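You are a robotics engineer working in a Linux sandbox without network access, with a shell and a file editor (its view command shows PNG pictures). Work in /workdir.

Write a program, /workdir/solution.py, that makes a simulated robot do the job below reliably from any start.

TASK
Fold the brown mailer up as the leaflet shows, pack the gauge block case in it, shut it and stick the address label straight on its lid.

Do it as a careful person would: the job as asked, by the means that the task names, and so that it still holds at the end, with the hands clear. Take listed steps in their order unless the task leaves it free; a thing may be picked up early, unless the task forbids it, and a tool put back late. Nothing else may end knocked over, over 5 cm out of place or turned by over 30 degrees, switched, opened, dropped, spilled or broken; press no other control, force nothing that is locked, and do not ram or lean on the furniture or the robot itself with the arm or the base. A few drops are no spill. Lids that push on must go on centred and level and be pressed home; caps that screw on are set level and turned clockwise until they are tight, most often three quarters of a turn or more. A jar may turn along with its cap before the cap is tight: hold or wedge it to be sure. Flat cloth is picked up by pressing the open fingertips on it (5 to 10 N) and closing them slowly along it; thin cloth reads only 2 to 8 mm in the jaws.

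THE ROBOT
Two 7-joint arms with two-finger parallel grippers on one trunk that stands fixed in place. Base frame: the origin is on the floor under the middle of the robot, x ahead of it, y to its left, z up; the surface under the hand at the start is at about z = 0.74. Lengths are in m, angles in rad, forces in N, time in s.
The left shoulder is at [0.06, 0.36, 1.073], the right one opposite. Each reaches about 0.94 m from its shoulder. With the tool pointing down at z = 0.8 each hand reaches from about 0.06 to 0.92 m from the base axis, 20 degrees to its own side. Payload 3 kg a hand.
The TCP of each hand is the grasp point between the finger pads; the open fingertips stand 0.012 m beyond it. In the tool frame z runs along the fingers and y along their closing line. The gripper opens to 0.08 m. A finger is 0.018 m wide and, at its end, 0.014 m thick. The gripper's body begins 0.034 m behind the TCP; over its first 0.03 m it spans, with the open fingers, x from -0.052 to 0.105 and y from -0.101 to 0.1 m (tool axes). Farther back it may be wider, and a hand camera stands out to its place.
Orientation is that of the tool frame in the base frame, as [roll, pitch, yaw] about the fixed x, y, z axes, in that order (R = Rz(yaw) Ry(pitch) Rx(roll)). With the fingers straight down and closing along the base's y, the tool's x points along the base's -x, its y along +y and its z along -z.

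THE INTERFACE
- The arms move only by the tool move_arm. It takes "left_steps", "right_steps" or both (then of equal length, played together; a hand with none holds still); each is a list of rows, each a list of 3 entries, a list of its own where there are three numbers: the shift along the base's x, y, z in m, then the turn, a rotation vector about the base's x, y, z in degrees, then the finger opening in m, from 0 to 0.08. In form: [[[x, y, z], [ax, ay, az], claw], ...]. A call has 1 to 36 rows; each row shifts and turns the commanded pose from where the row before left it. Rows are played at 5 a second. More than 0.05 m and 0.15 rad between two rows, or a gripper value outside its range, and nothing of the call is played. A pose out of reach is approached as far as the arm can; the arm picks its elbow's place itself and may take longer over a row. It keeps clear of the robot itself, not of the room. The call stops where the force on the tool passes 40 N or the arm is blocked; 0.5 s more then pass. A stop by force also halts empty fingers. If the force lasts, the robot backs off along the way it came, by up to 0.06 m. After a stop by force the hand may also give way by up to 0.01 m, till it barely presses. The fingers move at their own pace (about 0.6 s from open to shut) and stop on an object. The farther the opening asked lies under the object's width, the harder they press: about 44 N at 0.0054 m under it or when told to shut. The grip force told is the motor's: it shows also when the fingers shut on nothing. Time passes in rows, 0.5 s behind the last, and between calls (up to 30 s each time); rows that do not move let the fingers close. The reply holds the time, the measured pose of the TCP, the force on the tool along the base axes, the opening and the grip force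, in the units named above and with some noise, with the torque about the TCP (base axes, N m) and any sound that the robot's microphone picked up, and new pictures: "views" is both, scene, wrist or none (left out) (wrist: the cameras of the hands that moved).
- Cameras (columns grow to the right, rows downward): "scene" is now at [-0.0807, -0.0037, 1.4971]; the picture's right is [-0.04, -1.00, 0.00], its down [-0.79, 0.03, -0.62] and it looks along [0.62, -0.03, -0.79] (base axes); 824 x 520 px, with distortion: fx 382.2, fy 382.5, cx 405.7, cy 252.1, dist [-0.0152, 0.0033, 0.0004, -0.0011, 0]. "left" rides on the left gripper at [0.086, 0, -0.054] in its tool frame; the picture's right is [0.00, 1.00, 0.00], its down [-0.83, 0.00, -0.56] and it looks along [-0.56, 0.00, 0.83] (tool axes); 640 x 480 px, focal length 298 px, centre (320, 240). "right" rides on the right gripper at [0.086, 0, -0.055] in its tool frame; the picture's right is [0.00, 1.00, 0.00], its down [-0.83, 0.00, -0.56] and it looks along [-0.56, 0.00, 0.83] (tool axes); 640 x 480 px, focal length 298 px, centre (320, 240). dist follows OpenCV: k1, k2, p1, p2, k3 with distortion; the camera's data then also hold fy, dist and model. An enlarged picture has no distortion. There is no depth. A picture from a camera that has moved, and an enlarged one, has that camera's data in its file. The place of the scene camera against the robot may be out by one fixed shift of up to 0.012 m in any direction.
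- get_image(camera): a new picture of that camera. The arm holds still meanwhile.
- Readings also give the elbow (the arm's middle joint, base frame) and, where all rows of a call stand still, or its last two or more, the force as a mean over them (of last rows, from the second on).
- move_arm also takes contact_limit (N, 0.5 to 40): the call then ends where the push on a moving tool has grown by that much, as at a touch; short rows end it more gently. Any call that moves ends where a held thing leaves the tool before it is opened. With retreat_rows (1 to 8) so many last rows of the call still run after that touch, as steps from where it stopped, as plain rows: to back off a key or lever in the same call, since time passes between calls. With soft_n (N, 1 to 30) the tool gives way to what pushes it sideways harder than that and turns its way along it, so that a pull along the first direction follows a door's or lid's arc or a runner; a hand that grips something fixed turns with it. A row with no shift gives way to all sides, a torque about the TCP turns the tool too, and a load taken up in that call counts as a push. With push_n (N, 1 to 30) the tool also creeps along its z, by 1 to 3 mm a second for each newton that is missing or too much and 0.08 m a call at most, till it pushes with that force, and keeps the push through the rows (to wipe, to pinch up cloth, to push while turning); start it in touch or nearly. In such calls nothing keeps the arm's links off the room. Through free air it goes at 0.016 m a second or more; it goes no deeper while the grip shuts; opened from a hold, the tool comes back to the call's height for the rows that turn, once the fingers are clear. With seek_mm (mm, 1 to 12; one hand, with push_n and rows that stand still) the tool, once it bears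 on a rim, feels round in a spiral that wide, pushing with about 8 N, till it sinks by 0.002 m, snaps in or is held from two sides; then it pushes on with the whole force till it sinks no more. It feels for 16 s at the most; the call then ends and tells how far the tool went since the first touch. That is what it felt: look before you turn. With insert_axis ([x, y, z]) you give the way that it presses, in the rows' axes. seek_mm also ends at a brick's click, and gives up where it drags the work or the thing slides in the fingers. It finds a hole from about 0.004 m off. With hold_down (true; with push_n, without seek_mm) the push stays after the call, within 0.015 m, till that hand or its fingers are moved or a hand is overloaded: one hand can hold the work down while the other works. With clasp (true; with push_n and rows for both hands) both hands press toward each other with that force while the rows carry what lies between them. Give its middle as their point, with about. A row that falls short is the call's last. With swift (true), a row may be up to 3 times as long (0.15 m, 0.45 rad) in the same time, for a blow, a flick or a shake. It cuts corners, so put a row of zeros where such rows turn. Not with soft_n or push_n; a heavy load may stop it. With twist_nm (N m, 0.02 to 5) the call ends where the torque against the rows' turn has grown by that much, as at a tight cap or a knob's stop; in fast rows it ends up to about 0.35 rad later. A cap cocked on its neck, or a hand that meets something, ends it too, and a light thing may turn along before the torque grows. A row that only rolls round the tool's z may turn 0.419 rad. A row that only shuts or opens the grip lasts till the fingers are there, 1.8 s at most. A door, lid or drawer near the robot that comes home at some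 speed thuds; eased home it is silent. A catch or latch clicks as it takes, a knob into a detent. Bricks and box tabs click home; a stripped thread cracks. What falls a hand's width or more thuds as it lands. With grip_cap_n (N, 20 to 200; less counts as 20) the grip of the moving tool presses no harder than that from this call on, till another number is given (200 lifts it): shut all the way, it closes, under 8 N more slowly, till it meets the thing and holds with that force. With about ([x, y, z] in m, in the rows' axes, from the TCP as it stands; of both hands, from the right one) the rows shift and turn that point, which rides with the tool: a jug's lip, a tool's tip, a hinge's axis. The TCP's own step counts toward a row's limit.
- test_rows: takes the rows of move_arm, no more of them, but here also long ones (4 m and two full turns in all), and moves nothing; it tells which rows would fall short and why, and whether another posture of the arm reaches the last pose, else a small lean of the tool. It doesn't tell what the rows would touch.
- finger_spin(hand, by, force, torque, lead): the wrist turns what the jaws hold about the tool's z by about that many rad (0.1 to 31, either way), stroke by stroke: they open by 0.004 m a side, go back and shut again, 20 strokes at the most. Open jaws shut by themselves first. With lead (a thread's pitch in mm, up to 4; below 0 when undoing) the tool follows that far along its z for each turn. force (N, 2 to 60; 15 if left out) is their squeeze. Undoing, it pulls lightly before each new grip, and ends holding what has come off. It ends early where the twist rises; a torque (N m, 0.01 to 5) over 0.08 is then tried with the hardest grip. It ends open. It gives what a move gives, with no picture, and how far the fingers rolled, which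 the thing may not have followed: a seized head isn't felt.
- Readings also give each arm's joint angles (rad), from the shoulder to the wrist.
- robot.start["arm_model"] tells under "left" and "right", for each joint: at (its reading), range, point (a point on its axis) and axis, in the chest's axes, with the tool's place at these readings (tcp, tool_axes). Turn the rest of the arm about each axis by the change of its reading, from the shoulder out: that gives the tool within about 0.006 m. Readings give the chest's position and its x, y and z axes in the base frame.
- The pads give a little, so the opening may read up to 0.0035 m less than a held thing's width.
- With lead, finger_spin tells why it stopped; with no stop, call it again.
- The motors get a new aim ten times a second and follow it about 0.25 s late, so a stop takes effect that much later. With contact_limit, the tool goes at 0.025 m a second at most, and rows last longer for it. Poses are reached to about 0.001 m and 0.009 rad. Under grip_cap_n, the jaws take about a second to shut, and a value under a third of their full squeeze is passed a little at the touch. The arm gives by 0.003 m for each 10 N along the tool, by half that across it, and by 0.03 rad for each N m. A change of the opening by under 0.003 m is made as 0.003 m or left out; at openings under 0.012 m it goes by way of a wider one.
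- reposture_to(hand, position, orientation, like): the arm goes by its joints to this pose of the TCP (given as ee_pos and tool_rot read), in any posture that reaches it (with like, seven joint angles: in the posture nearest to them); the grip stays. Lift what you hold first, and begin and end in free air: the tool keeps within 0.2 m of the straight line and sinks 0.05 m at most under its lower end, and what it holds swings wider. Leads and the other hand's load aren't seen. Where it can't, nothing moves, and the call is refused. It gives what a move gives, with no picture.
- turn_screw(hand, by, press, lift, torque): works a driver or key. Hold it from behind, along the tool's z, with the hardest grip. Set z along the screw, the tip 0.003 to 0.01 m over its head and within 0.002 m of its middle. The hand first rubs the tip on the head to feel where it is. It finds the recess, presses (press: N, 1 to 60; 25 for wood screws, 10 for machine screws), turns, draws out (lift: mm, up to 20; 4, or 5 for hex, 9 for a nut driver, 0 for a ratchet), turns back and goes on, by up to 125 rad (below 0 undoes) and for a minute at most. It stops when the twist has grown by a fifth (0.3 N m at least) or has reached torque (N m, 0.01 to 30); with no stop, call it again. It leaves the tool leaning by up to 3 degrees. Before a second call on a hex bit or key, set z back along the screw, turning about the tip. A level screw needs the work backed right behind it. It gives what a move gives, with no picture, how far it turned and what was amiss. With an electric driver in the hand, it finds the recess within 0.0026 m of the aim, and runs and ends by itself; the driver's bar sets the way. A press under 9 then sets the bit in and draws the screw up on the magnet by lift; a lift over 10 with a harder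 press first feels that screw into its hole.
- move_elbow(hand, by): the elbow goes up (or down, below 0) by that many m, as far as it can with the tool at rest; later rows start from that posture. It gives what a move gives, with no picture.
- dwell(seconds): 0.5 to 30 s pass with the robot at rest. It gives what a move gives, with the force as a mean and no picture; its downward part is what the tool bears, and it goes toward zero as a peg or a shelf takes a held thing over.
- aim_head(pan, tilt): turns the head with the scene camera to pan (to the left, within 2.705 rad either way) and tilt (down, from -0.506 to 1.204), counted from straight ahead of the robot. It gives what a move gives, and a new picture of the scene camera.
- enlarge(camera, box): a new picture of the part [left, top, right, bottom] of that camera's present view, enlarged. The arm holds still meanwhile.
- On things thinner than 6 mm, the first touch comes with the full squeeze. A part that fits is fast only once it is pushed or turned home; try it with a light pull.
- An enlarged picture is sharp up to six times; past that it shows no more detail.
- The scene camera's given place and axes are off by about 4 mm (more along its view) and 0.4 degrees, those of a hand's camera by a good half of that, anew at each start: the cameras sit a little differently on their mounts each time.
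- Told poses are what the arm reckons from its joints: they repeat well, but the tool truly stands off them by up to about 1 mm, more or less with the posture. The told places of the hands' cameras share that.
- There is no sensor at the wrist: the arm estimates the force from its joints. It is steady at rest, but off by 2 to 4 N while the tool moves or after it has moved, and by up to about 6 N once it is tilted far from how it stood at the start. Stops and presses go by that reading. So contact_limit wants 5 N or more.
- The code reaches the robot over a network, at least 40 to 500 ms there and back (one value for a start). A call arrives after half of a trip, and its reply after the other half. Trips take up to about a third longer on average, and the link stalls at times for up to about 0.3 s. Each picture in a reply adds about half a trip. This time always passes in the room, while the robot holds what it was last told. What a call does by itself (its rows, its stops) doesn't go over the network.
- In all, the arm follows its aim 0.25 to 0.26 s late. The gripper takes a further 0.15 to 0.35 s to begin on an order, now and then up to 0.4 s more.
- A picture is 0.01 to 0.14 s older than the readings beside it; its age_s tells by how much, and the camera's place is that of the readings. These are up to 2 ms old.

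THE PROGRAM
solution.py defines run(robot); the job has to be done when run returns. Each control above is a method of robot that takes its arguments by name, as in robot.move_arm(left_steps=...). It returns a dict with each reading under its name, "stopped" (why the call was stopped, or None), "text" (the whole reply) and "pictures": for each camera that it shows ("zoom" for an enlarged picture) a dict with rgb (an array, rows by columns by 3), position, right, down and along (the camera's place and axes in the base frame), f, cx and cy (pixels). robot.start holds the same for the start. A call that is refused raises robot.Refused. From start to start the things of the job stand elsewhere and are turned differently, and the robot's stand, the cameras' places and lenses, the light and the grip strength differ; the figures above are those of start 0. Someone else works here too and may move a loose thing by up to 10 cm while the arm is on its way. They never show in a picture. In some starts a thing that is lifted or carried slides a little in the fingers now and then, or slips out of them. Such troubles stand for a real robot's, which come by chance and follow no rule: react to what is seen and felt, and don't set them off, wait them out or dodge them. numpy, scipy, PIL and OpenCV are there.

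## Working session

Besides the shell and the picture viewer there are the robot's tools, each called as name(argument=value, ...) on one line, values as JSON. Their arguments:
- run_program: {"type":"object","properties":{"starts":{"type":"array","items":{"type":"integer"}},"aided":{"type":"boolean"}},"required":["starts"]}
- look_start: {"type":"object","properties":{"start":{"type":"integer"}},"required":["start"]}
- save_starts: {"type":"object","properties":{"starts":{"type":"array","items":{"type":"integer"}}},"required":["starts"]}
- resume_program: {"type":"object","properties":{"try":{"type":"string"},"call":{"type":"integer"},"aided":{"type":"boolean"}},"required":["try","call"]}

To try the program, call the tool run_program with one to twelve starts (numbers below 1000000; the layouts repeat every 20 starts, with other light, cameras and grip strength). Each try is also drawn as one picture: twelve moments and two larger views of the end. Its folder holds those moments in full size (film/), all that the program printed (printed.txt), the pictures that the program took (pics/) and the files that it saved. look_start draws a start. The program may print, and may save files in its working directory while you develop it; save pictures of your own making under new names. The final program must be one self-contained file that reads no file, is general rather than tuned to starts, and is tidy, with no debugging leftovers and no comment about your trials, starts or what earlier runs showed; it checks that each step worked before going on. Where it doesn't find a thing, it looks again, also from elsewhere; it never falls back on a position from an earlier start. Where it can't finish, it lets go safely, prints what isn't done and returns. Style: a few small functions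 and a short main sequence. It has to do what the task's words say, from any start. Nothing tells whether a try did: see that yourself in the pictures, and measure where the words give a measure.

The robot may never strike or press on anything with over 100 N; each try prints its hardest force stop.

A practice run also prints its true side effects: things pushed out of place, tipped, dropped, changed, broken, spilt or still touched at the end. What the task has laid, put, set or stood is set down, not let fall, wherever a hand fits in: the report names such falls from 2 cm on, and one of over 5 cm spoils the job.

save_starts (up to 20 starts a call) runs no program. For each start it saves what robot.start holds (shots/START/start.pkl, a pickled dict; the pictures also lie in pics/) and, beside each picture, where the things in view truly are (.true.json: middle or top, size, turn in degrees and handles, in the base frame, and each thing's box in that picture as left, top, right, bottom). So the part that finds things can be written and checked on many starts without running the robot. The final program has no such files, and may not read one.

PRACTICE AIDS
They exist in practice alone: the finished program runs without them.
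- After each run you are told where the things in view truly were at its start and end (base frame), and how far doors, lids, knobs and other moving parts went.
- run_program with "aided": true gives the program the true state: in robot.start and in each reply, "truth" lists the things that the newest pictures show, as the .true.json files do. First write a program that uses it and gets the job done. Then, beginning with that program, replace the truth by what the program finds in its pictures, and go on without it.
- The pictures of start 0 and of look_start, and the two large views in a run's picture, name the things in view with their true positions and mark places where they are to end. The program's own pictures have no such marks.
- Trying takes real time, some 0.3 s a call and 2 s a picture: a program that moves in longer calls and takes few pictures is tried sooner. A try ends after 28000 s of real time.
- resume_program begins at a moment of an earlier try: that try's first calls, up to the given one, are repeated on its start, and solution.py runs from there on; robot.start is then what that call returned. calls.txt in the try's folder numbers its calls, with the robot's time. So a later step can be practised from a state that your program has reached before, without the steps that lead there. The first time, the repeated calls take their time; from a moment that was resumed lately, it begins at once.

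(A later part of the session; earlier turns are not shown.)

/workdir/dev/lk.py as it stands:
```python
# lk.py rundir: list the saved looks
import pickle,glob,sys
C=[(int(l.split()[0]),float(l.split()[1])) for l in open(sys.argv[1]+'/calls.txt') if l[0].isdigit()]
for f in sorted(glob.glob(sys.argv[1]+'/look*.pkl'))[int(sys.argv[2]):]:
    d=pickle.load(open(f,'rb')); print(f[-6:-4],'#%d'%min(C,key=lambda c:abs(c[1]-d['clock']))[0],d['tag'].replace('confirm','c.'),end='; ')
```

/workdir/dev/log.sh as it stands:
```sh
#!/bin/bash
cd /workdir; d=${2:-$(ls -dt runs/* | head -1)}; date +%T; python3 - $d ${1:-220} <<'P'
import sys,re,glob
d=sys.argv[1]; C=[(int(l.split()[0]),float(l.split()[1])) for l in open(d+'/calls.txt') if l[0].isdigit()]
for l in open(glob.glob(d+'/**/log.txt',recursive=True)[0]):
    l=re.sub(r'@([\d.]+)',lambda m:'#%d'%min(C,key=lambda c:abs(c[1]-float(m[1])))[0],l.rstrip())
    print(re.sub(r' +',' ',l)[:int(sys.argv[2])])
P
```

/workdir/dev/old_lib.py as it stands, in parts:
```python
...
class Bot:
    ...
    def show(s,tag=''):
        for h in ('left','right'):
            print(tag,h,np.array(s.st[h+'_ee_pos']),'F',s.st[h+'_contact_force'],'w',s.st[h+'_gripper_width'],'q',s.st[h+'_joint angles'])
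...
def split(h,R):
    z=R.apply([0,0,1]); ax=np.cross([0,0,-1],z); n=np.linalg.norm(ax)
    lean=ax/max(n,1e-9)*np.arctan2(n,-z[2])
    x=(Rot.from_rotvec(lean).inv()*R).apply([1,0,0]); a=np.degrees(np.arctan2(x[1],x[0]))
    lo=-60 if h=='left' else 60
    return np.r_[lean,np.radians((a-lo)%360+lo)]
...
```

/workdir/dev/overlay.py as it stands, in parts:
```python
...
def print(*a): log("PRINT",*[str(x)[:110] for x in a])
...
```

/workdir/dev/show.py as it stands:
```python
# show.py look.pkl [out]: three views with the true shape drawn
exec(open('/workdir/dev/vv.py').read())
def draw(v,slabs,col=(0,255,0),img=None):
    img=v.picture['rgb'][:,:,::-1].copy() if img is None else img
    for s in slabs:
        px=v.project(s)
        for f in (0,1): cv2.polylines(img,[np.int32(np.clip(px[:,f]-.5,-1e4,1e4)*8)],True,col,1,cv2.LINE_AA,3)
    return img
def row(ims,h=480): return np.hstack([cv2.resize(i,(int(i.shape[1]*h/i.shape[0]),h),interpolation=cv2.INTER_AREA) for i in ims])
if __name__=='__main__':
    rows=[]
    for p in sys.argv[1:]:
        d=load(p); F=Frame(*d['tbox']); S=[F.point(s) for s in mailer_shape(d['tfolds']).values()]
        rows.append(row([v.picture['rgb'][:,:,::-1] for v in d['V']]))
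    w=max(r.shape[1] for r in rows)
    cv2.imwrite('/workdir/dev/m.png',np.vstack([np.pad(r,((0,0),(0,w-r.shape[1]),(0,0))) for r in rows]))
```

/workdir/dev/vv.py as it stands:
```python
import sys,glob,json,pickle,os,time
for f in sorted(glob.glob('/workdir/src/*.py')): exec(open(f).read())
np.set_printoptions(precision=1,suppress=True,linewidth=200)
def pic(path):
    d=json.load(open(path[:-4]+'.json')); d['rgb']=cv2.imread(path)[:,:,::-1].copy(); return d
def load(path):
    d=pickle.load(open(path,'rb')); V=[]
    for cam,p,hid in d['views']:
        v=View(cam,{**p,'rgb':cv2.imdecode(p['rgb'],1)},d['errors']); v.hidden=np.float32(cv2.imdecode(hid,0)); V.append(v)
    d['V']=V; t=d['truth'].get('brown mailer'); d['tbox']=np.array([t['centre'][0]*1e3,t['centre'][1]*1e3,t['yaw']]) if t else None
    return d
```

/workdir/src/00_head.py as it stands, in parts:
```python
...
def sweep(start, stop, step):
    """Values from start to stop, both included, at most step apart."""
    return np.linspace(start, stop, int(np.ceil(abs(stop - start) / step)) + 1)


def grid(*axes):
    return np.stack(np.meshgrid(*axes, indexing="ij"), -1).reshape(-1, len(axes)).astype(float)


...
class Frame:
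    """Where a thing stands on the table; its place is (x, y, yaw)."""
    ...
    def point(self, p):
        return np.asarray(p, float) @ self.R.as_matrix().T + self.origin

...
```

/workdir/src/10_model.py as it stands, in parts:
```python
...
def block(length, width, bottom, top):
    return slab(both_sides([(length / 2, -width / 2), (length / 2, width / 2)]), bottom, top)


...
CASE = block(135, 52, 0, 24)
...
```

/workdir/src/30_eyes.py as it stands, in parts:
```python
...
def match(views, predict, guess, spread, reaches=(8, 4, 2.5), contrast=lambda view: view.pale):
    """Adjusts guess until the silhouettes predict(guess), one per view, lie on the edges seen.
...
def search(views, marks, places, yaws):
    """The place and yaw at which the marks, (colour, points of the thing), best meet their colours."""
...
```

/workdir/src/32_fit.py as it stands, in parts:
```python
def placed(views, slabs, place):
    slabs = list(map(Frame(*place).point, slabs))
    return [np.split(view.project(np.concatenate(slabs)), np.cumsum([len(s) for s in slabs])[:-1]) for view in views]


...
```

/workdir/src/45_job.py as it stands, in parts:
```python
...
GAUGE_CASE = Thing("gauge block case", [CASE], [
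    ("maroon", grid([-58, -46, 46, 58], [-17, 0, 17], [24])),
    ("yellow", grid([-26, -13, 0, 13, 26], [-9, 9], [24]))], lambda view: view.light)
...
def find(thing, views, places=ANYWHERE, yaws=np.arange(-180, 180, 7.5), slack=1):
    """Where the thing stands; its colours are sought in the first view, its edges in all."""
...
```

View /workdir/dev/m.png

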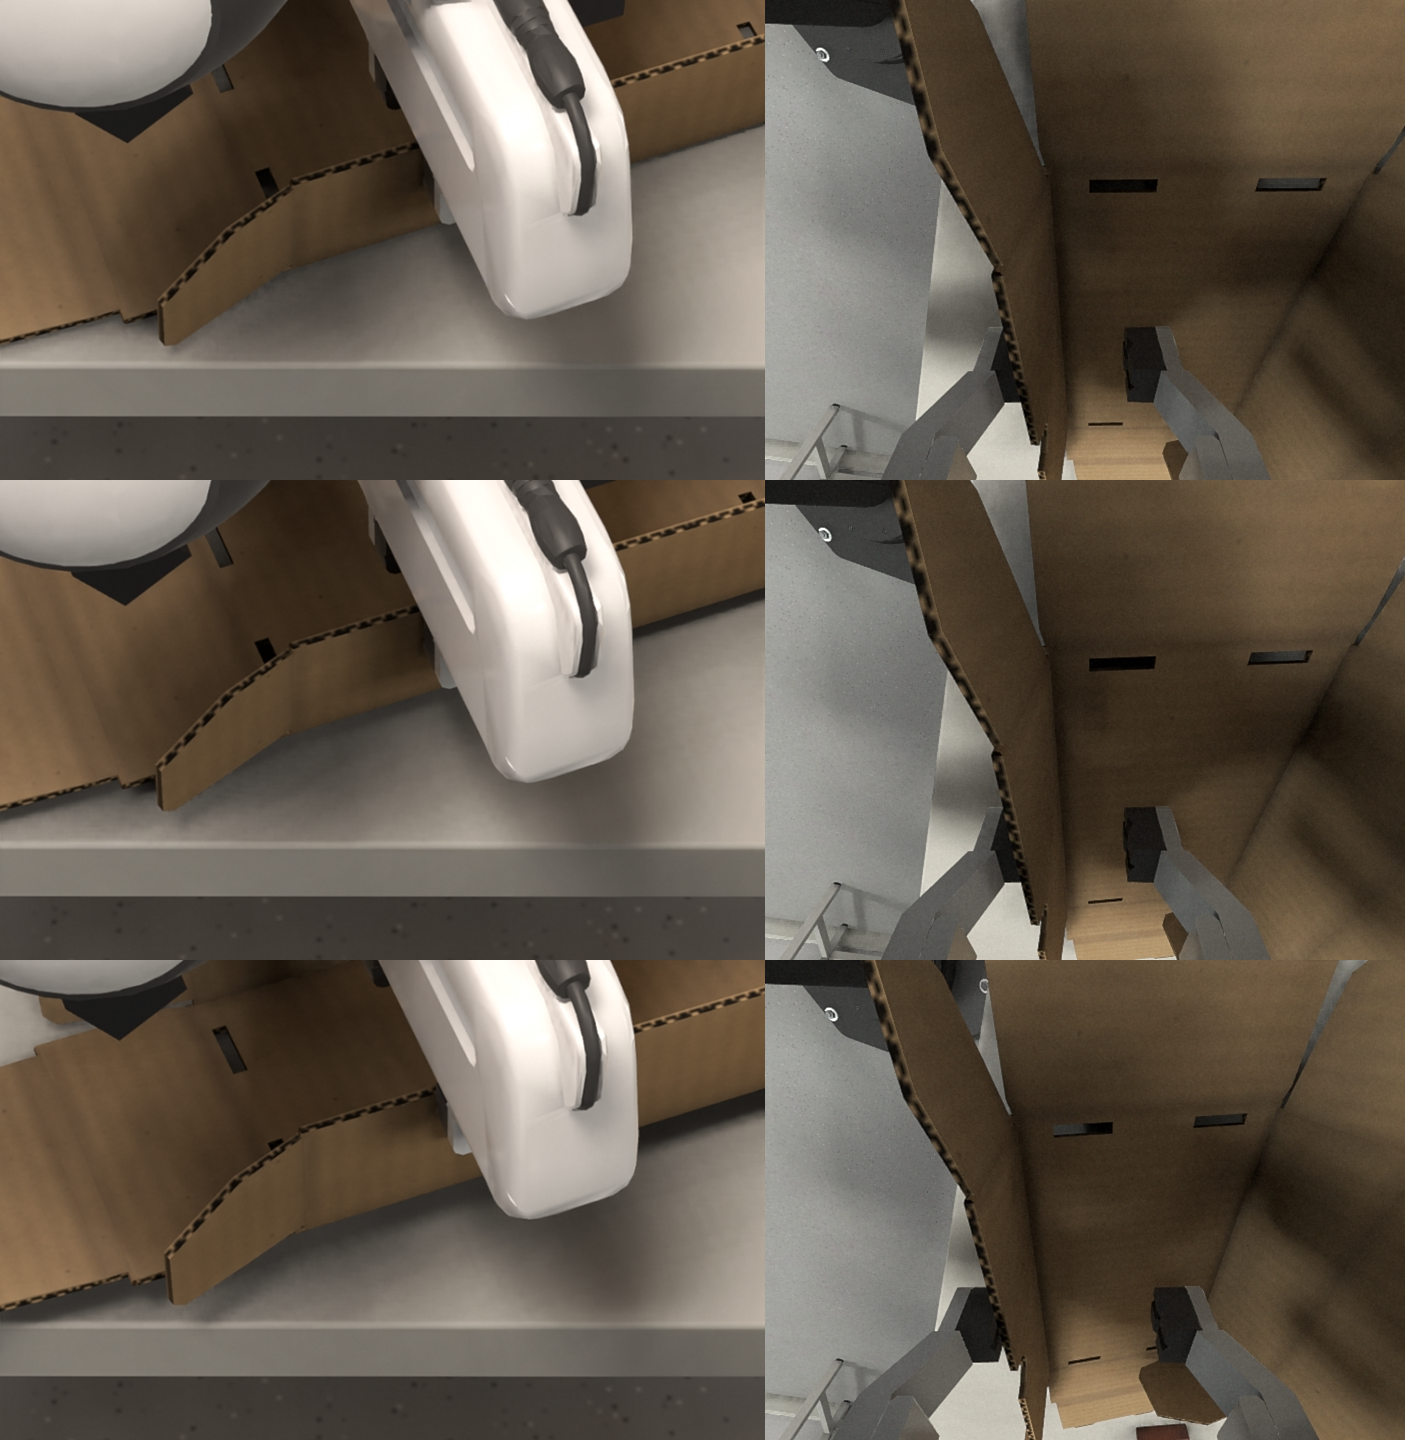

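```bash
cd /workdir; head -5 runs/079_start29/calls.txt | cut -c1-300; sed -n 215,228p runs/079_start29/calls.txt | cut -c1-260; grep -n "BOX JUMP" runs/07[89]*/log.txt | cut -c1-220; grep -h " w [0-9]\.[0-9]" runs/07*/log.txt | head -5 | cut -c1-200
```

```text
1 0.8 s move_arm
2 6.1 s reposture_to
3 7.1 s move_arm
4 12.7 s reposture_to
5 13.9 s aim_head
215 383.1 s reposture_to
216 384.7 s move_arm
217 384.8 s get_image
218 385.9 s move_arm
219 387.4 s move_arm
220 388.8 s move_arm
221 389.6 s move_arm
222 392.1 s move_arm
223 393.3 s move_arm
224 394.1 s move_arm
225 395.5 s move_arm
226 396.9 s move_arm
227 398.7 s move_arm
228 400.2 s move_arm
runs/078_start4/log.txt:30:@753.9 BOX JUMP [0.507, -0.046, 0.741] -91.00 -> [0.507, -0.055, 0.766] -91.00 [0.4545, 0.0332, 0.9998] [0.4834, -0.1241, 0.8182]
runs/078_start4/log.txt:31:@755.9 BOX JUMP [0.507, -0.055, 0.766] -91.00 -> [0.443, -0.071, 0.927] -67.00 [0.4547, 0.0334, 0.9998] [0.483, -0.125, 0.9997]
runs/078_start4/log.txt:32:@761.2 BOX JUMP [0.444, -0.07, 0.927] -67.00 -> [0.463, -0.121, 0.794] -72.00 [0.5399, 0.159, 1.0403] [0.4833, -0.1244, 1.0]
runs/078_start4/log.txt:39:@803.8 BOX JUMP [0.466, -0.128, 0.794] -72.00 -> [0.468, -0.137, 0.794] -73.00 [0.3962, -0.083, 0.8113] [0.5297, -0.3997, 1.0001]
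runs/078_start4/log.txt:44:@830.8 BOX JUMP [0.469, -0.137, 0.794] -73.00 -> [0.473, -0.145, 0.794] -73.00 [0.3996, -0.0915, 0.8126] [0.5275, -0.4094, 1.0]
runs/079_start22/log.txt:11:@436.5 BOX JUMP [0.571, -0.04, 0.742] -90.00 -> [0.559, -0.038, 0.764] -91.00 [0.5281, -0.0042, 0.8403] [0.4004, -0.4199, 1.0395]
runs/079_start22/log.txt:12:@438.3 BOX JUMP [0.559, -0.038, 0.764] -91.00 -> [0.552, -0.037, 0.742] -91.00 [0.5288, -0.0044, 0.9996] [0.4006, -0.4198, 1.0395]
runs/079_start23/log.txt:11:@586.9 BOX JUMP [0.52, -0.019, 0.742] -111.00 -> [0.509, -0.015, 0.766] -110.00 [0.4935, 0.0281, 0.8406] [0.3999, -0.4199, 1.0399]
runs/079_start23/log.txt:12:@588.8 BOX JUMP [0.509, -0.015, 0.766] -110.00 -> [0.501, -0.012, 0.741] -110.00 [0.4937, 0.0277, 1.0005] [0.4, -0.42, 1.0398]
runs/079_start25/log.txt:11:@620.6 BOX JUMP [0.46, 0.126, 0.742] -90.00 -> [0.45, 0.126, 0.742] -90.00 [0.4174, 0.1616, 0.8403] [0.4, -0.4198, 1.0397]
runs/079_start29/log.txt:9:@396.9 BOX JUMP [0.511, -0.045, 0.742] -69.00 -> [0.506, -0.046, 0.783] -69.00 [0.4584, -0.0248, 0.8406] [0.4005, -0.4201, 1.0404]
runs/079_start29/log.txt:10:@398.7 BOX JUMP [0.506, -0.046, 0.783] -69.00 -> [0.494, -0.048, 0.779] -72.00 [0.4588, -0.0248, 1.0007] [0.4005, -0.4202, 1.0404]
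runs/079_start29/log.txt:12:@400.2 BOX JUMP [0.494, -0.048, 0.779] -72.00 -> [0.519, -0.04, 0.794] -72.00 [0.4586, -0.0251, 1.0005] [0.4004, -0.4202, 1.0404]
runs/079_start34/log.txt:61:@1043.0 BOX JUMP [0.48, -0.023, 0.742] -69.00 -> [0.533, -0.001, 0.742] -64.00 [0.3998, 0.4199, 1.0402] [0.4786, -0.0381, 0.8945]
runs/079_start34/log.txt:65:@1047.3 BOX JUMP [0.532, -0.001, 0.742] -64.00 -> [0.522, 0.008, 0.742] -70.00 [0.3995, 0.4198, 1.0404] [0.4758, -0.0384, 0.9001]
runs/079_start34/log.txt:69:@1108.4 BOX JUMP [0.522, 0.009, 0.741] -70.00 -> [0.514, 0.005, 0.741] -71.00 [0.4001, 0.42, 1.0404] [0.529, -0.0, 0.9182]
runs/079_start34/log.txt:72:@1150.5 BOX JUMP [0.517, 0.004, 0.741] -71.00 -> [0.509, 0.002, 0.741] -71.00 [0.4, 0.4202, 1.04] [0.5207, -0.003, 0.9172]
runs/079_start34/log.txt:77:@1232.8 BOX JUMP [0.506, 0.001, 0.741] -72.00 -> [0.497, -0.002, 0.741] -72.00 [0.4, 0.4199, 1.04] [0.5104, -0.0068, 0.9176]
```

```bash
cd /workdir; for d in runs/06[0-9]* runs/07[0-2]*; do f=$(ls $d/printed.txt); echo "== $d"; grep -h -E "^@[0-9.]+ (tuck|30|60|69|75|away|84|92|97|81|48|rest) |^     R " $f | sed 's/  */ /g' | cut -c1-150 | head -24; done 2>/dev/null | head -90
```

```text
== runs/060_start0
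== runs/061_start0
== runs/062_start0
== runs/063_start0
== runs/064_start0
== runs/065_start0
== runs/066_start0
== runs/067_start0
== runs/068_start0
== runs/069_start0
== runs/070_start0
== runs/071_start0
== runs/072_start0
```

```bash
cd /workdir; grep -l " TF=" runs/0[4-7]*/printed.txt runs/0[4-7]*/log.txt 2>/dev/null | head -30; ls runs/066_start0; for d in runs/06[2-8]*; do echo "== $d"; cat $d/log.txt $d/printed.txt 2>/dev/null | grep -E "TF|^ +R " | sed 's/  */ /g' | cut -c1-130 | tail -19; done | head -80
```

```text
runs/044_start0/log.txt
runs/045_start0/log.txt
runs/046_start0/log.txt
runs/047_start0/log.txt
runs/048_start0/log.txt
runs/049_start0/log.txt
runs/050_start0/log.txt
runs/051_start0/log.txt
runs/052_start0/log.txt
runs/053_start0/log.txt
runs/054_start0/log.txt
runs/055_start0/log.txt
runs/056_start0/log.txt
runs/057_start0/log.txt
runs/058_start0/log.txt
runs/059_start0/log.txt
runs/060_start0/log.txt
runs/061_start0/log.txt
runs/062_start0/log.txt
runs/063_start0/log.txt
runs/064_start0/log.txt
runs/065_start0/log.txt
runs/066_start0/log.txt
runs/067_start0/log.txt
runs/068_start0/log.txt
runs/079_start21/log.txt
runs/079_start34/log.txt
calls.txt
film
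film.png
log.txt
pics
printed.txt
solution.py
== runs/062_start0
 BW=90 FW=90 LLW=91 LWT=86 L=-0 RFE=89 RIW=91 RLW=93 ROW=89 RWT=89 TF=1 ([0.459, -0.028, 0.741], -90.0, 0)
 LLW=91 LWT=86 L=-2 RFE=89 RIW=91 RLW=93 ROW=89 RWT=88 TF=1 ([0.458, -0.028, 0.741], -90.0, 0)
== runs/063_start0
 LLW=91 LWT=86 L=-2 RFE=89 RIW=91 RLW=93 ROW=89 RWT=88 TF=1 ([0.458, -0.028, 0.741], -90.0, 0)
@639.8 16 L=6.3 TF=1.0 [ 9.4 32.8 194.2] [ 3.4 2.7 15.6] ([0.458, -0.028, 0.741], -90.0, 0)
@641.4 28 L=10.1 TF=2.9 [ 9.1 21.9 192.5] [ 5.2 0.7 20.7] ([0.458, -0.028, 0.741], -90.0, 0)
@643.0 40 L=10.7 TF=14.4 [ 9.3 13.8 190.1] [ 6. -1.6 24.2] ([0.458, -0.028, 0.741], -90.0, 0)
@645.0 64 L=3.3 TF=66.3 [ 9.2 4.6 168.6] [-0.1 1.7 5.5] ([0.458, -0.028, 0.741], -90.0, 0)
@647.5 96 L=3.5 TF=95.8 [ 8.9 1.2 145.6] [-2. 0.6 3.6] ([0.458, -0.027, 0.741], -90.0, 0)
@649.9 128 L=1.9 TF=126.8 [ 8.7 12.2 124. ] [-0.8 -0.5 4.7] ([0.458, -0.027, 0.741], -90.0, 0)
@659.9 rest L=1.2 TF=74.5 RLW=92.6 LLW=91.1 [ 9.4 4.8 207.2] [-1.7 -0.1 -0.8] ([0.458, -0.028, 0.741], -90.0, 0)
 LLW=91 LWT=86 L=1 RFE=89 RIW=91 RLW=93 ROW=89 RWT=88 TF=74 ([0.458, -0.028, 0.741], -90.0, 0)
== runs/064_start0
 LLW=91 LWT=86 L=1 RFE=89 RIW=91 RLW=93 ROW=89 RWT=88 TF=75 ([0.458, -0.028, 0.741], -90.0, 0)
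== runs/065_start0
 LLW=91 LWT=86 L=1 RFE=89 RIW=91 RLW=93 ROW=89 RWT=88 TF=75 ([0.458, -0.028, 0.741], -90.0, 0)
@675.7 40 L=36.2 TF=74.4 RLW=92.6 LLW=91.1 [-14.4 15.5 120. ] [0.2 0.7 4.8] ([0.458, -0.028, 0.741], -90.0, 0)
 R [125.2 -6. 179.6] [-2.1 2.2 -0.5]
@681.9 tuck L=37.3 TF=102.9 RLW=92.6 LLW=91.1 [-14.7 16.2 120.4] [0.5 1.8 2.1] ([0.462, -0.027, 0.741], -87.0, 0)
 R [ 22.3 -35.6 111.8] [-1.9 -1.5 1.2]
@686.0 60 L=59.5 TF=102.4 RLW=92.6 LLW=91.1 [-14.6 -4.3 97.1] [-0.9 0.6 1.5] ([0.463, -0.027, 0.741], -87.0, 0)
 R [ 22. -53.1 77.1] [-2.6 0. 4.5]
@688.5 69 L=64.3 TF=101.1 RLW=92.6 LLW=91.1 [-14.1 -8.3 88.9] [-0.4 4.4 9.5] ([0.463, -0.027, 0.741], -87.0, 0)
 R [ 22.2 -57.2 60.6] [-2. 0.3 4.1]
@690.5 75 L=64.4 TF=100.1 RLW=92.6 LLW=91.1 [-14.3 -9.4 86.3] [-1.9 6.2 25.9] ([0.463, -0.027, 0.741], -87.0, 0)
 R [ 21.9 -60.4 50.2] [ 0.2 -0.1 5.8]
@692.6 away L=64.8 TF=96.8 RLW=92.6 LLW=91.1 [-14.3 -9.5 85.8] [-1.5 6.8 24. ] ([0.463, -0.027, 0.741], -87.0, 0)
 R [ 32. -90.2 59.7] [-1.5 3.8 -0.1]
== runs/066_start0
@707.9 60 L=57.8 TF=99.1 RLW=92.6 LLW=91.1 [-13.4 -3.8 97. ] [0.6 0.9 4.9] ([0.463, -0.033, 0.741], -80.0, 0)
 R [ 22.1 -52.8 76.1] [0.1 1.9 1.9]
@710.4 69 L=64.3 TF=98.0 RLW=92.6 LLW=91.1 [-13.4 -9. 87.5] [0.8 2.6 9.9] ([0.463, -0.033, 0.741], -80.0, 0)
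 R [ 22.1 -57.6 60.1] [0.2 2.2 2.6]
@712.4 75 L=64.4 TF=97.9 RLW=92.6 LLW=91.1 [-13.2 -9.8 85.2] [ 4.6 6.6 24.2] ([0.463, -0.033, 0.741], -80.0, 0)
 R [ 22.4 -60.4 50.5] [0.4 0.8 4.3]
@714.5 away L=64.8 TF=94.4 RLW=92.6 LLW=91.0 [-13.3 -10.1 84.7] [ 3.9 5.8 22.9] ([0.463, -0.033, 0.741], -80.0, 0)
 R [ 31.9 -89.8 58.8] [-0.7 2.6 -0.7]
@717.1 84 L=81.5 TF=72.1 RLW=92.6 LLW=91.0 [-13.6 -15.8 65.6] [-0.7 -0.5 7.5] ([0.462, -0.032, 0.741], -81.0, 0)
 R [ 31.7 -89.6 59.1] [-0.8 1.8 -0.4]
@719.1 90 L=85.3 TF=56.6 RLW=92.6 LLW=91.0 [-13.6 -16.1 60. ] [-3.1 -0.7 15.1] ([0.462, -0.032, 0.741], -81.0, 0)
 R [ 31.6 -89.7 59.1] [-0.8 1.9 -0.3]
@720.5 93 L=86.0 TF=47.7 RLW=92.6 LLW=91.0 [-13.5 -16.2 59.1] [-4.4 -0.8 24. ] ([0.462, -0.032, 0.741], -81.0, 0)
 R [ 31.6 -89.8 59.2] [-0.8 1.9 -0.4]
@731.0 81 L=79.5 TF=64.4 RLW=92.5 LLW=91.0 [-14. -14.7 68.6] [ 0.3 -0.3 0.6] ([0.462, -0.032, 0.741], -81.0, 0)
 R [ 31.7 -89.6 59. ] [-0.8 1.9 -0.4]
@734.0 48 L=52.7 TF=64.6 RLW=92.5 LLW=91.0 [-14.4 6.1 110.4] [0.1 0.1 0.5] ([0.462, -0.032, 0.741], -81.0, 0)
 R [ 31.6 -89.6 59.1] [-0.8 1.8 -0.9]
 LFE=89 LIW=94 LLW=91 LOW=89 LWT=86 L=42 RFE=89 RIW=91 RLW=92 ROW=89 RWT=88 TF=73 ([0.463, -0.033, 0.741], -80.0, 0)
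== runs/067_start0
@709.9 60 L=57.7 TF=114.0 RLW=92.6 LLW=91.0 [-4.1 -3.9 96.7] [-1.3 2.3 1.6] ([0.468, -0.036, 0.741], -68.0, 0)
 R [ 10.3 -52.1 65.7] [-0.6 2.1 1. ]
@712.4 69 L=66.9 TF=111.5 RLW=92.6 LLW=91.0 [ -2.9 -10.4 85.1] [ 3. -0.3 5. ] ([0.467, -0.035, 0.741], -68.0, 0)
 R [ 10.3 -56.5 51.3] [-1. 2. 0.1]
@714.5 75 L=72.9 TF=108.7 RLW=92.6 LLW=91.0 [ -3.6 -12.9 77. ] [2.6 1.2 4.5] ([0.467, -0.035, 0.741], -68.0, 0)
 R [ 10.1 -58.6 42.9] [-1.7 3.7 5.7]
@716.5 away L=73.0 TF=101.0 RLW=92.6 LLW=91.0 [ -4. -13.2 76.7] [-0.2 0.5 3.1] ([0.465, -0.036, 0.741], -67.0, 0)
 R [ 20.4 -88.7 51.2] [-2.2 0.9 -0.3]
@719.2 84 L=82.3 TF=96.3 RLW=92.5 LLW=91.0 [ -3.4 -15.9 64.6] [-0.1 0.2 3.6] ([0.465, -0.036, 0.741], -67.0, 0)
 R [ 20.2 -88.6 51. ] [-2.1 0.8 -0.1]
@721.2 90 L=88.9 TF=94.6 RLW=92.5 LLW=91.0 [ -4.2 -15.7 56.4] [-0. -0.2 3.9] ([0.465, -0.036, 0.741], -67.0, 0)
 R [ 20.2 -88.6 51. ] [-2.1 0.8 -0.1]
@722.8 94 L=91.3 TF=94.4 RLW=92.5 LLW=91.0 [ -4.2 -15.6 53.7] [-1.5 0.4 12.2] ([0.465, -0.036, 0.741], -67.0, 0)
 R [ 20.2 -88.7 51.1] [-2.1 0.8 -0.1]
@733.2 81 L=79.8 TF=97.9 RLW=92.5 LLW=91.0 [ -3.4 -15.1 68.4] [ 0.9 -0.2 1.5] ([0.465, -0.036, 0.741], -67.0, 0)
 R [ 20.2 -88.6 51. ] [-2.1 0.8 -0.1]
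@736.3 48 L=71.3 TF=101.4 RLW=92.5 LLW=91.0 [ -3.6 5.6 109.9] [ 0. 0.3 -0.9] ([0.465, -0.036, 0.741], -67.0, 0)
 R [ 20.2 -88.5 51. ] [-1.9 1.1 -0.4]
 LFE=89 LIW=94 LLW=91 LOW=89 LWT=86 L=71 RFE=89 RIW=91 RLW=92 ROW=89 RWT=88 TF=101 ([0.465, -0.036, 0.741], -67.0, 0)
== runs/068_start0
 R [ -0.2 -50.6 66.4] [ 0.1 -1.7 3.9]
@708.8 69 L=67.8 TF=104.8 RLW=92.5 LLW=91.0 [ 0.1 15.3 68.4] [-0.2 3.4 3.2] ([0.46, -0.037, 0.741], 0.0, 0)
 R [ -0. -53. 52.] [ 1.8 -0.6 1.3]
@710.4 75 L=73.2 TF=101.4 RLW=92.5 LLW=91.0 [-0.2 13.1 64. ] [-1.8 3.1 5.3] ([0.46, -0.037, 0.741], 0.0, 0)
 R [ 0.2 -54.6 48.5] [ 2.4 1. 17.5]
@712.4 away L=73.3 TF=100.7 RLW=92.5 LLW=91.0 [ 0.1 12.9 63.9] [-1.6 2. 5.3] ([0.46, -0.037, 0.741], 0.0, 0)
 R [ -0.5 -85.2 62. ] [ 2. 1.7 -1.9]
@715.0 84 L=85.0 TF=94.1 RLW=92.5 LLW=91.0 [ 0.2 11.5 56.8] [-0.2 1.1 5.8] ([0.46, -0.037, 0.741], 0.0, 0)
 R [ -0.3 -85.2 61.8] [ 2.1 1.8 -1.9]
@717.5 92 L=91.1 TF=88.4 RLW=92.5 LLW=91.0 [ 0.3 11.5 52.8] [-2. 4.4 14.9] ([0.46, -0.037, 0.741], 0.0, 0)
```

```bash
cd /workdir; dev/log.sh 230 runs/079_start34 | sed -n '/located gauge/,$p' | tail -n +2 | grep -n -A12 "located gauge" | head -24; python3 dev/lk.py runs/079_start21 38 | cut -c1-300; echo; python3 dev/show.py runs/079_start21/look4[0-2].pkl; python3 - <<'E'
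import cv2
i=cv2.imread('/workdir/dev/m.png'); cv2.imwrite('/workdir/dev/m.png',cv2.resize(i,None,fx=.75,fy=.75,interpolation=cv2.INTER_AREA))
E
```

```text
25:located gauge block case [ 672.3 -330.6 71.2] err [ 2.3 -1.6 0.2]
26-#544 MOVED setting ring [0.913, -0.467, 0.746] -81.00 -> [0.907, -0.542, 0.747] -104.00 0 [0.4001, 0.4202, 1.0401] [0.6599, -0.3676, 1.0001]
27-#545 MOVED setting ring [0.907, -0.542, 0.747] -104.00 -> [0.913, -0.467, 0.746] -81.00 0 [0.4, 0.4201, 1.0401] [0.6529, -0.3882, 0.8204]
28-#545 MOVED setting ring [0.913, -0.467, 0.746] -81.00 -> [0.907, -0.542, 0.747] -104.00 0 [0.4, 0.4201, 1.0401] [0.6529, -0.3882, 0.8204]
29-#545 MOVED setting ring [0.907, -0.542, 0.747] -104.00 -> [0.913, -0.467, 0.746] -81.00 0 [0.4, 0.4201, 1.0401] [0.6529, -0.3882, 0.8204]
30-#545 MOVED setting ring [0.913, -0.467, 0.746] -81.00 -> [0.907, -0.542, 0.747] -104.00 0 [0.4, 0.4201, 1.0401] [0.6529, -0.3882, 0.8204]
31-#545 MOVED setting ring [0.907, -0.542, 0.747] -104.00 -> [0.913, -0.467, 0.746] -81.00 0 [0.4, 0.4201, 1.0401] [0.6529, -0.3882, 0.8204]
32-#545 MOVED setting ring [0.913, -0.467, 0.746] -81.00 -> [0.907, -0.542, 0.747] -104.00 0 [0.4, 0.4201, 1.0401] [0.6529, -0.3882, 0.8204]
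33- case near [-33.1 3.5 85.8] 71.00 0 w 80.00
34-#548 MOVED setting ring [0.907, -0.542, 0.747] -104.00 -> [0.913, -0.467, 0.746] -81.00 0 [0.4001, 0.4201, 1.0401] [0.6528, -0.3881, 0.8207]
35-#548 MOVED setting ring [0.913, -0.467, 0.746] -81.00 -> [0.907, -0.542, 0.747] -104.00 0 [0.4001, 0.4201, 1.0401] [0.6528, -0.3881, 0.8207]
36-#549 MOVED setting ring [0.907, -0.542, 0.747] -104.00 -> [0.913, -0.467, 0.746] -81.00 0 [0.4, 0.4203, 1.04] [0.6599, -0.3671, 0.7647]
37-#549 MOVED setting ring [0.913, -0.467, 0.746] -81.00 -> [0.907, -0.542, 0.747] -104.00 0 [0.4, 0.4203, 1.04] [0.6599, -0.3671, 0.7647]
39 #542 pack case; 40 #554 case near; 41 #560 case up; 42 #563 case held; 43 #575 pack case; 44 #583 c. fold tuck flap; 45 #595 fold tuck flap; 46 #603 c. shut lid; 47 #635 shut lid; 48 #643 c. shut lid; 49 #661 shut lid; 50 #669 c. shut lid; 51 #687 shut lid; 52 #695 c. shut lid; 53 #713 shut lid; 
```

View /workdir/dev/m.png

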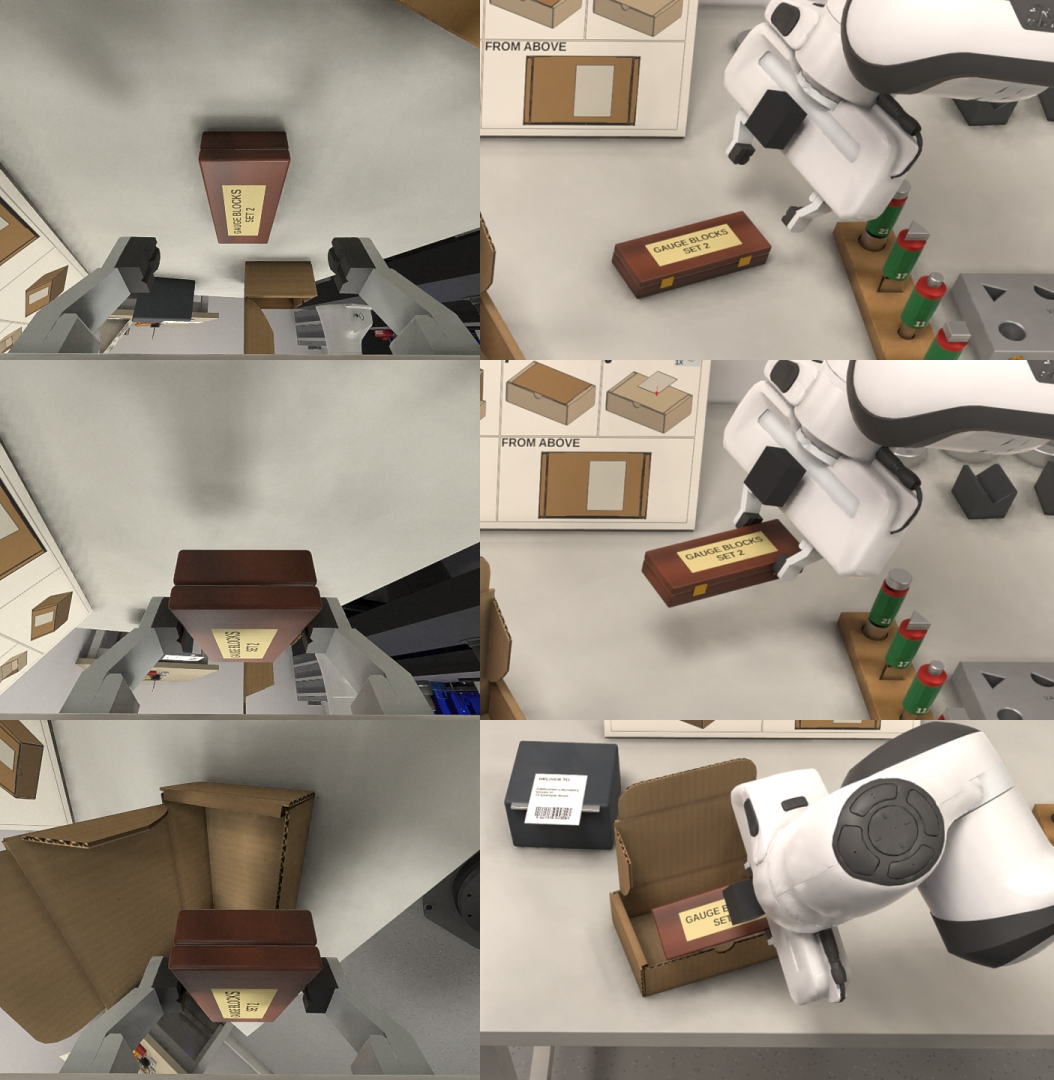

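```bash
cd /workdir; dev/log.sh 250 runs/079_start34 | grep -v "setting ring" | sed -n '/case near/,$p' | head -12; python3 - <<'E'
import pickle,glob
for f in sorted(glob.glob('/workdir/runs/079_start34/look*.pkl'))[38:44]:
    d=pickle.load(open(f,'rb')); t=d['truth'].get('gauge block case'); print(f[-6:-4],d['tag'],d['clock'],t and (t['centre'],t['yaw'],t['tilt']))
E
cat dev/vv.py; tail -12 runs/079_start34/printed.txt | cut -c1-200
```

```text
 case near [-33.1 3.5 85.8] 71.00 0 w 80.00
#551 >> stopped in row 5 (right hand): the held thing left the tool
PRINT Trying to pack the case: stopped in row 5 (right hand): the held thing left the tool; the commanded pose is no
 at pack_case:1333 FW=90 BW=90 LBE=89 LFE=89 LOW=89 LWT=88 LIW=91 LLW=94 RBE=89 RFE=89 ROW=89 RWT=86 RIW=93 RLW=92 [480. -23. -69.] [-442.3 84.2 300.1] [ 2.6 -0.1 -2. ] [385.7 43.8 89.9] [-1.8 -1.8 -0.5]
#569 pack case: moved err [ 0.8 0.3 -0.2] LBE89+11 LFE89+10 F 4
 OVERRIDE
#582 BOX JUMP [0.48, -0.023, 0.742] -69.00 -> [0.533, -0.001, 0.742] -64.00 [0.3998, 0.4199, 1.0402] [0.4786, -0.0381, 0.8945]
#582 >> stopped in row 32 (right hand): force at 40 N
PRINT Trying to fold the tuck flap: stopped in row 32 (right hand): the force on the tool passed its limit at 40 N (
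 at fold_tuck:1110 FW=90 BW=90 L=49 TF=2 LBE=89 LFE=89 LOW=89 LWT=88 LIW=91 LLW=94 RBE=89 RFE=89 ROW=89 RWT=86 RIW=93 RLW=92 [532. -1. -64.] [-442.2 83.8 300.2] [-0.1 1.2 -1.3] [ 12.7 -7. 154.3] [ 0.4 -4. 4. ]
#585 BOX JUMP [0.532, -0.001, 0.742] -64.00 -> [0.522, 0.008, 0.742] -70.00 [0.3995, 0.4198, 1.0404] [0.4758, -0.0384, 0.9001]
#589 MOVED label feeder [0.599, 0.139, 0.777] -88.00 -> [0.602, 0.142, 0.777] -87.00 0 [0.3999, 0.42, 1.0402] [0.3996, -0.4196, 1.0406]
39 pack case 977.0 ([0.67, -0.329, 0.752], 71.0, 0)
40 case near 991.8 ([0.67, -0.329, 0.752], 71.0, 0)
41 pack case 1020.4 ([0.671, -0.33, 0.752], 70.0, 0)
42 confirm fold tuck flap 1031.8 ([0.671, -0.33, 0.752], 70.0, 0)
43 fold tuck flap 1075.8 ([0.671, -0.33, 0.752], 70.0, 0)
44 confirm fold tuck flap 1088.9 ([0.671, -0.33, 0.752], 70.0, 0)
import sys,glob,json,pickle,os,time
for f in sorted(glob.glob('/workdir/src/*.py')): exec(open(f).read())
np.set_printoptions(precision=1,suppress=True,linewidth=200)
def pic(path):
    d=json.load(open(path[:-4]+'.json')); d['rgb']=cv2.imread(path)[:,:,::-1].copy(); return d
def load(path):
    d=pickle.load(open(path,'rb')); V=[]
    for cam,p,hid in d['views']:
        v=View(cam,{**p,'rgb':cv2.imdecode(p['rgb'],1)},d['errors']); v.hidden=np.float32(cv2.imdecode(hid,0)); V.append(v)
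    d['V']=V; t=d['truth'].get('brown mailer'); d['tbox']=np.array([t['centre'][0]*1e3,t['centre'][1]*1e3,t['yaw']]) if t else None
    return d
```

```bash
cd /workdir; cat > dev/v7.py <<'E'
exec(open('/workdir/dev/show.py').read().split("if __name__")[0])
d=load('runs/079_start21/look40.pkl'); V=d['V']
F=find(GAUGE_CASE,V[:1],d['case'][:2]+grid(*[sweep(-24,24,6)]*2),d['case'][2]+sweep(-20,20,5)); t=d['truth']['gauge block case']; print(F.place,d['case'],t['centre'],t['yaw'])
def predict(v): return placed(V,[block(v[0],v[1],v[4],v[4]+.1)+[v[2],v[3],0]],F.place)
print(match(V,predict,[66,30,0,0,24],[10,10,3,3,1],(12,6,3),lambda v:-v.light))
E
python3 dev/v7.py
```

```text
Traceback (most recent call last):
  File "/workdir/dev/v7.py", line 3, in <module>
    F=find(GAUGE_CASE,V[:1],d['case'][:2]+grid(*[sweep(-24,24,6)]*2),d['case'][2]+sweep(-20,20,5)); t=d['truth']['gauge block case']; print(F.place,d['case'],t['centre'],t['yaw'])
  File "<string>", line 20, in find
Trouble: the gauge block case is not to be seen
```

```bash
cd /workdir; cat > dev/v7.py <<'E'
exec(open('/workdir/dev/show.py').read().split("if __name__")[0])
rows=[]
for p in ('runs/079_start21/look40.pkl','runs/079_start34/look40.pkl'):
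    d=load(p); V=d['V']; v=V[0]
    place,score=search(V[:1],GAUGE_CASE.marks,d['case'][:2]+grid(*[sweep(-15,15,3)]*2),d['case'][2]+sweep(-8,8,2)); print(place,score)
    place,share=match(V[:1],partial(placed,V[:1],[CASE]),place,[10,10,8],(8,6,3),GAUGE_CASE.contrast); t=d['truth']['gauge block case']; print(place,share,d['case'],t['centre'],t['yaw'])
    F=Frame(*place)
    def predict(v): return placed(V,[block(v[0],v[1],v[4],v[4]+.1)+[v[2],v[3],0]],F.place)
    print(match(V,predict,[66,30,0,0,24],[10,10,3,3,1],(12,6,3),lambda v:-v.light))
    rows.append(row([draw(v,[F.point(CASE)]),np.uint8(255*np.dstack([v.hidden,v.yellow,v.maroon]))],360))
cv2.imwrite('dev/m.png',np.vstack(rows))
E
python3 dev/v7.py
```

```text
[ 686.6 -295.9  -68. ] 0.5515608
[ 684.1 -297.8  -70. ] 0.7070707070707071 [ 680.6 -289.9  -70. ] [0.679, -0.288, 0.752] -70.0
(array([60. , 29.3, -0.4, -0.2, 23. ]), np.float64(0.7010309278350515))
[ 666.3 -327.6   71.2] 0.6814144
[ 669.1 -330.5   70.8] 0.8723404255319149 [ 672.3 -330.6   71.2] [0.67, -0.329, 0.752] 71.0
(array([86.4, 28.9,  0.9, -0.1, 25.6]), np.float64(0.9173553719008265))
```

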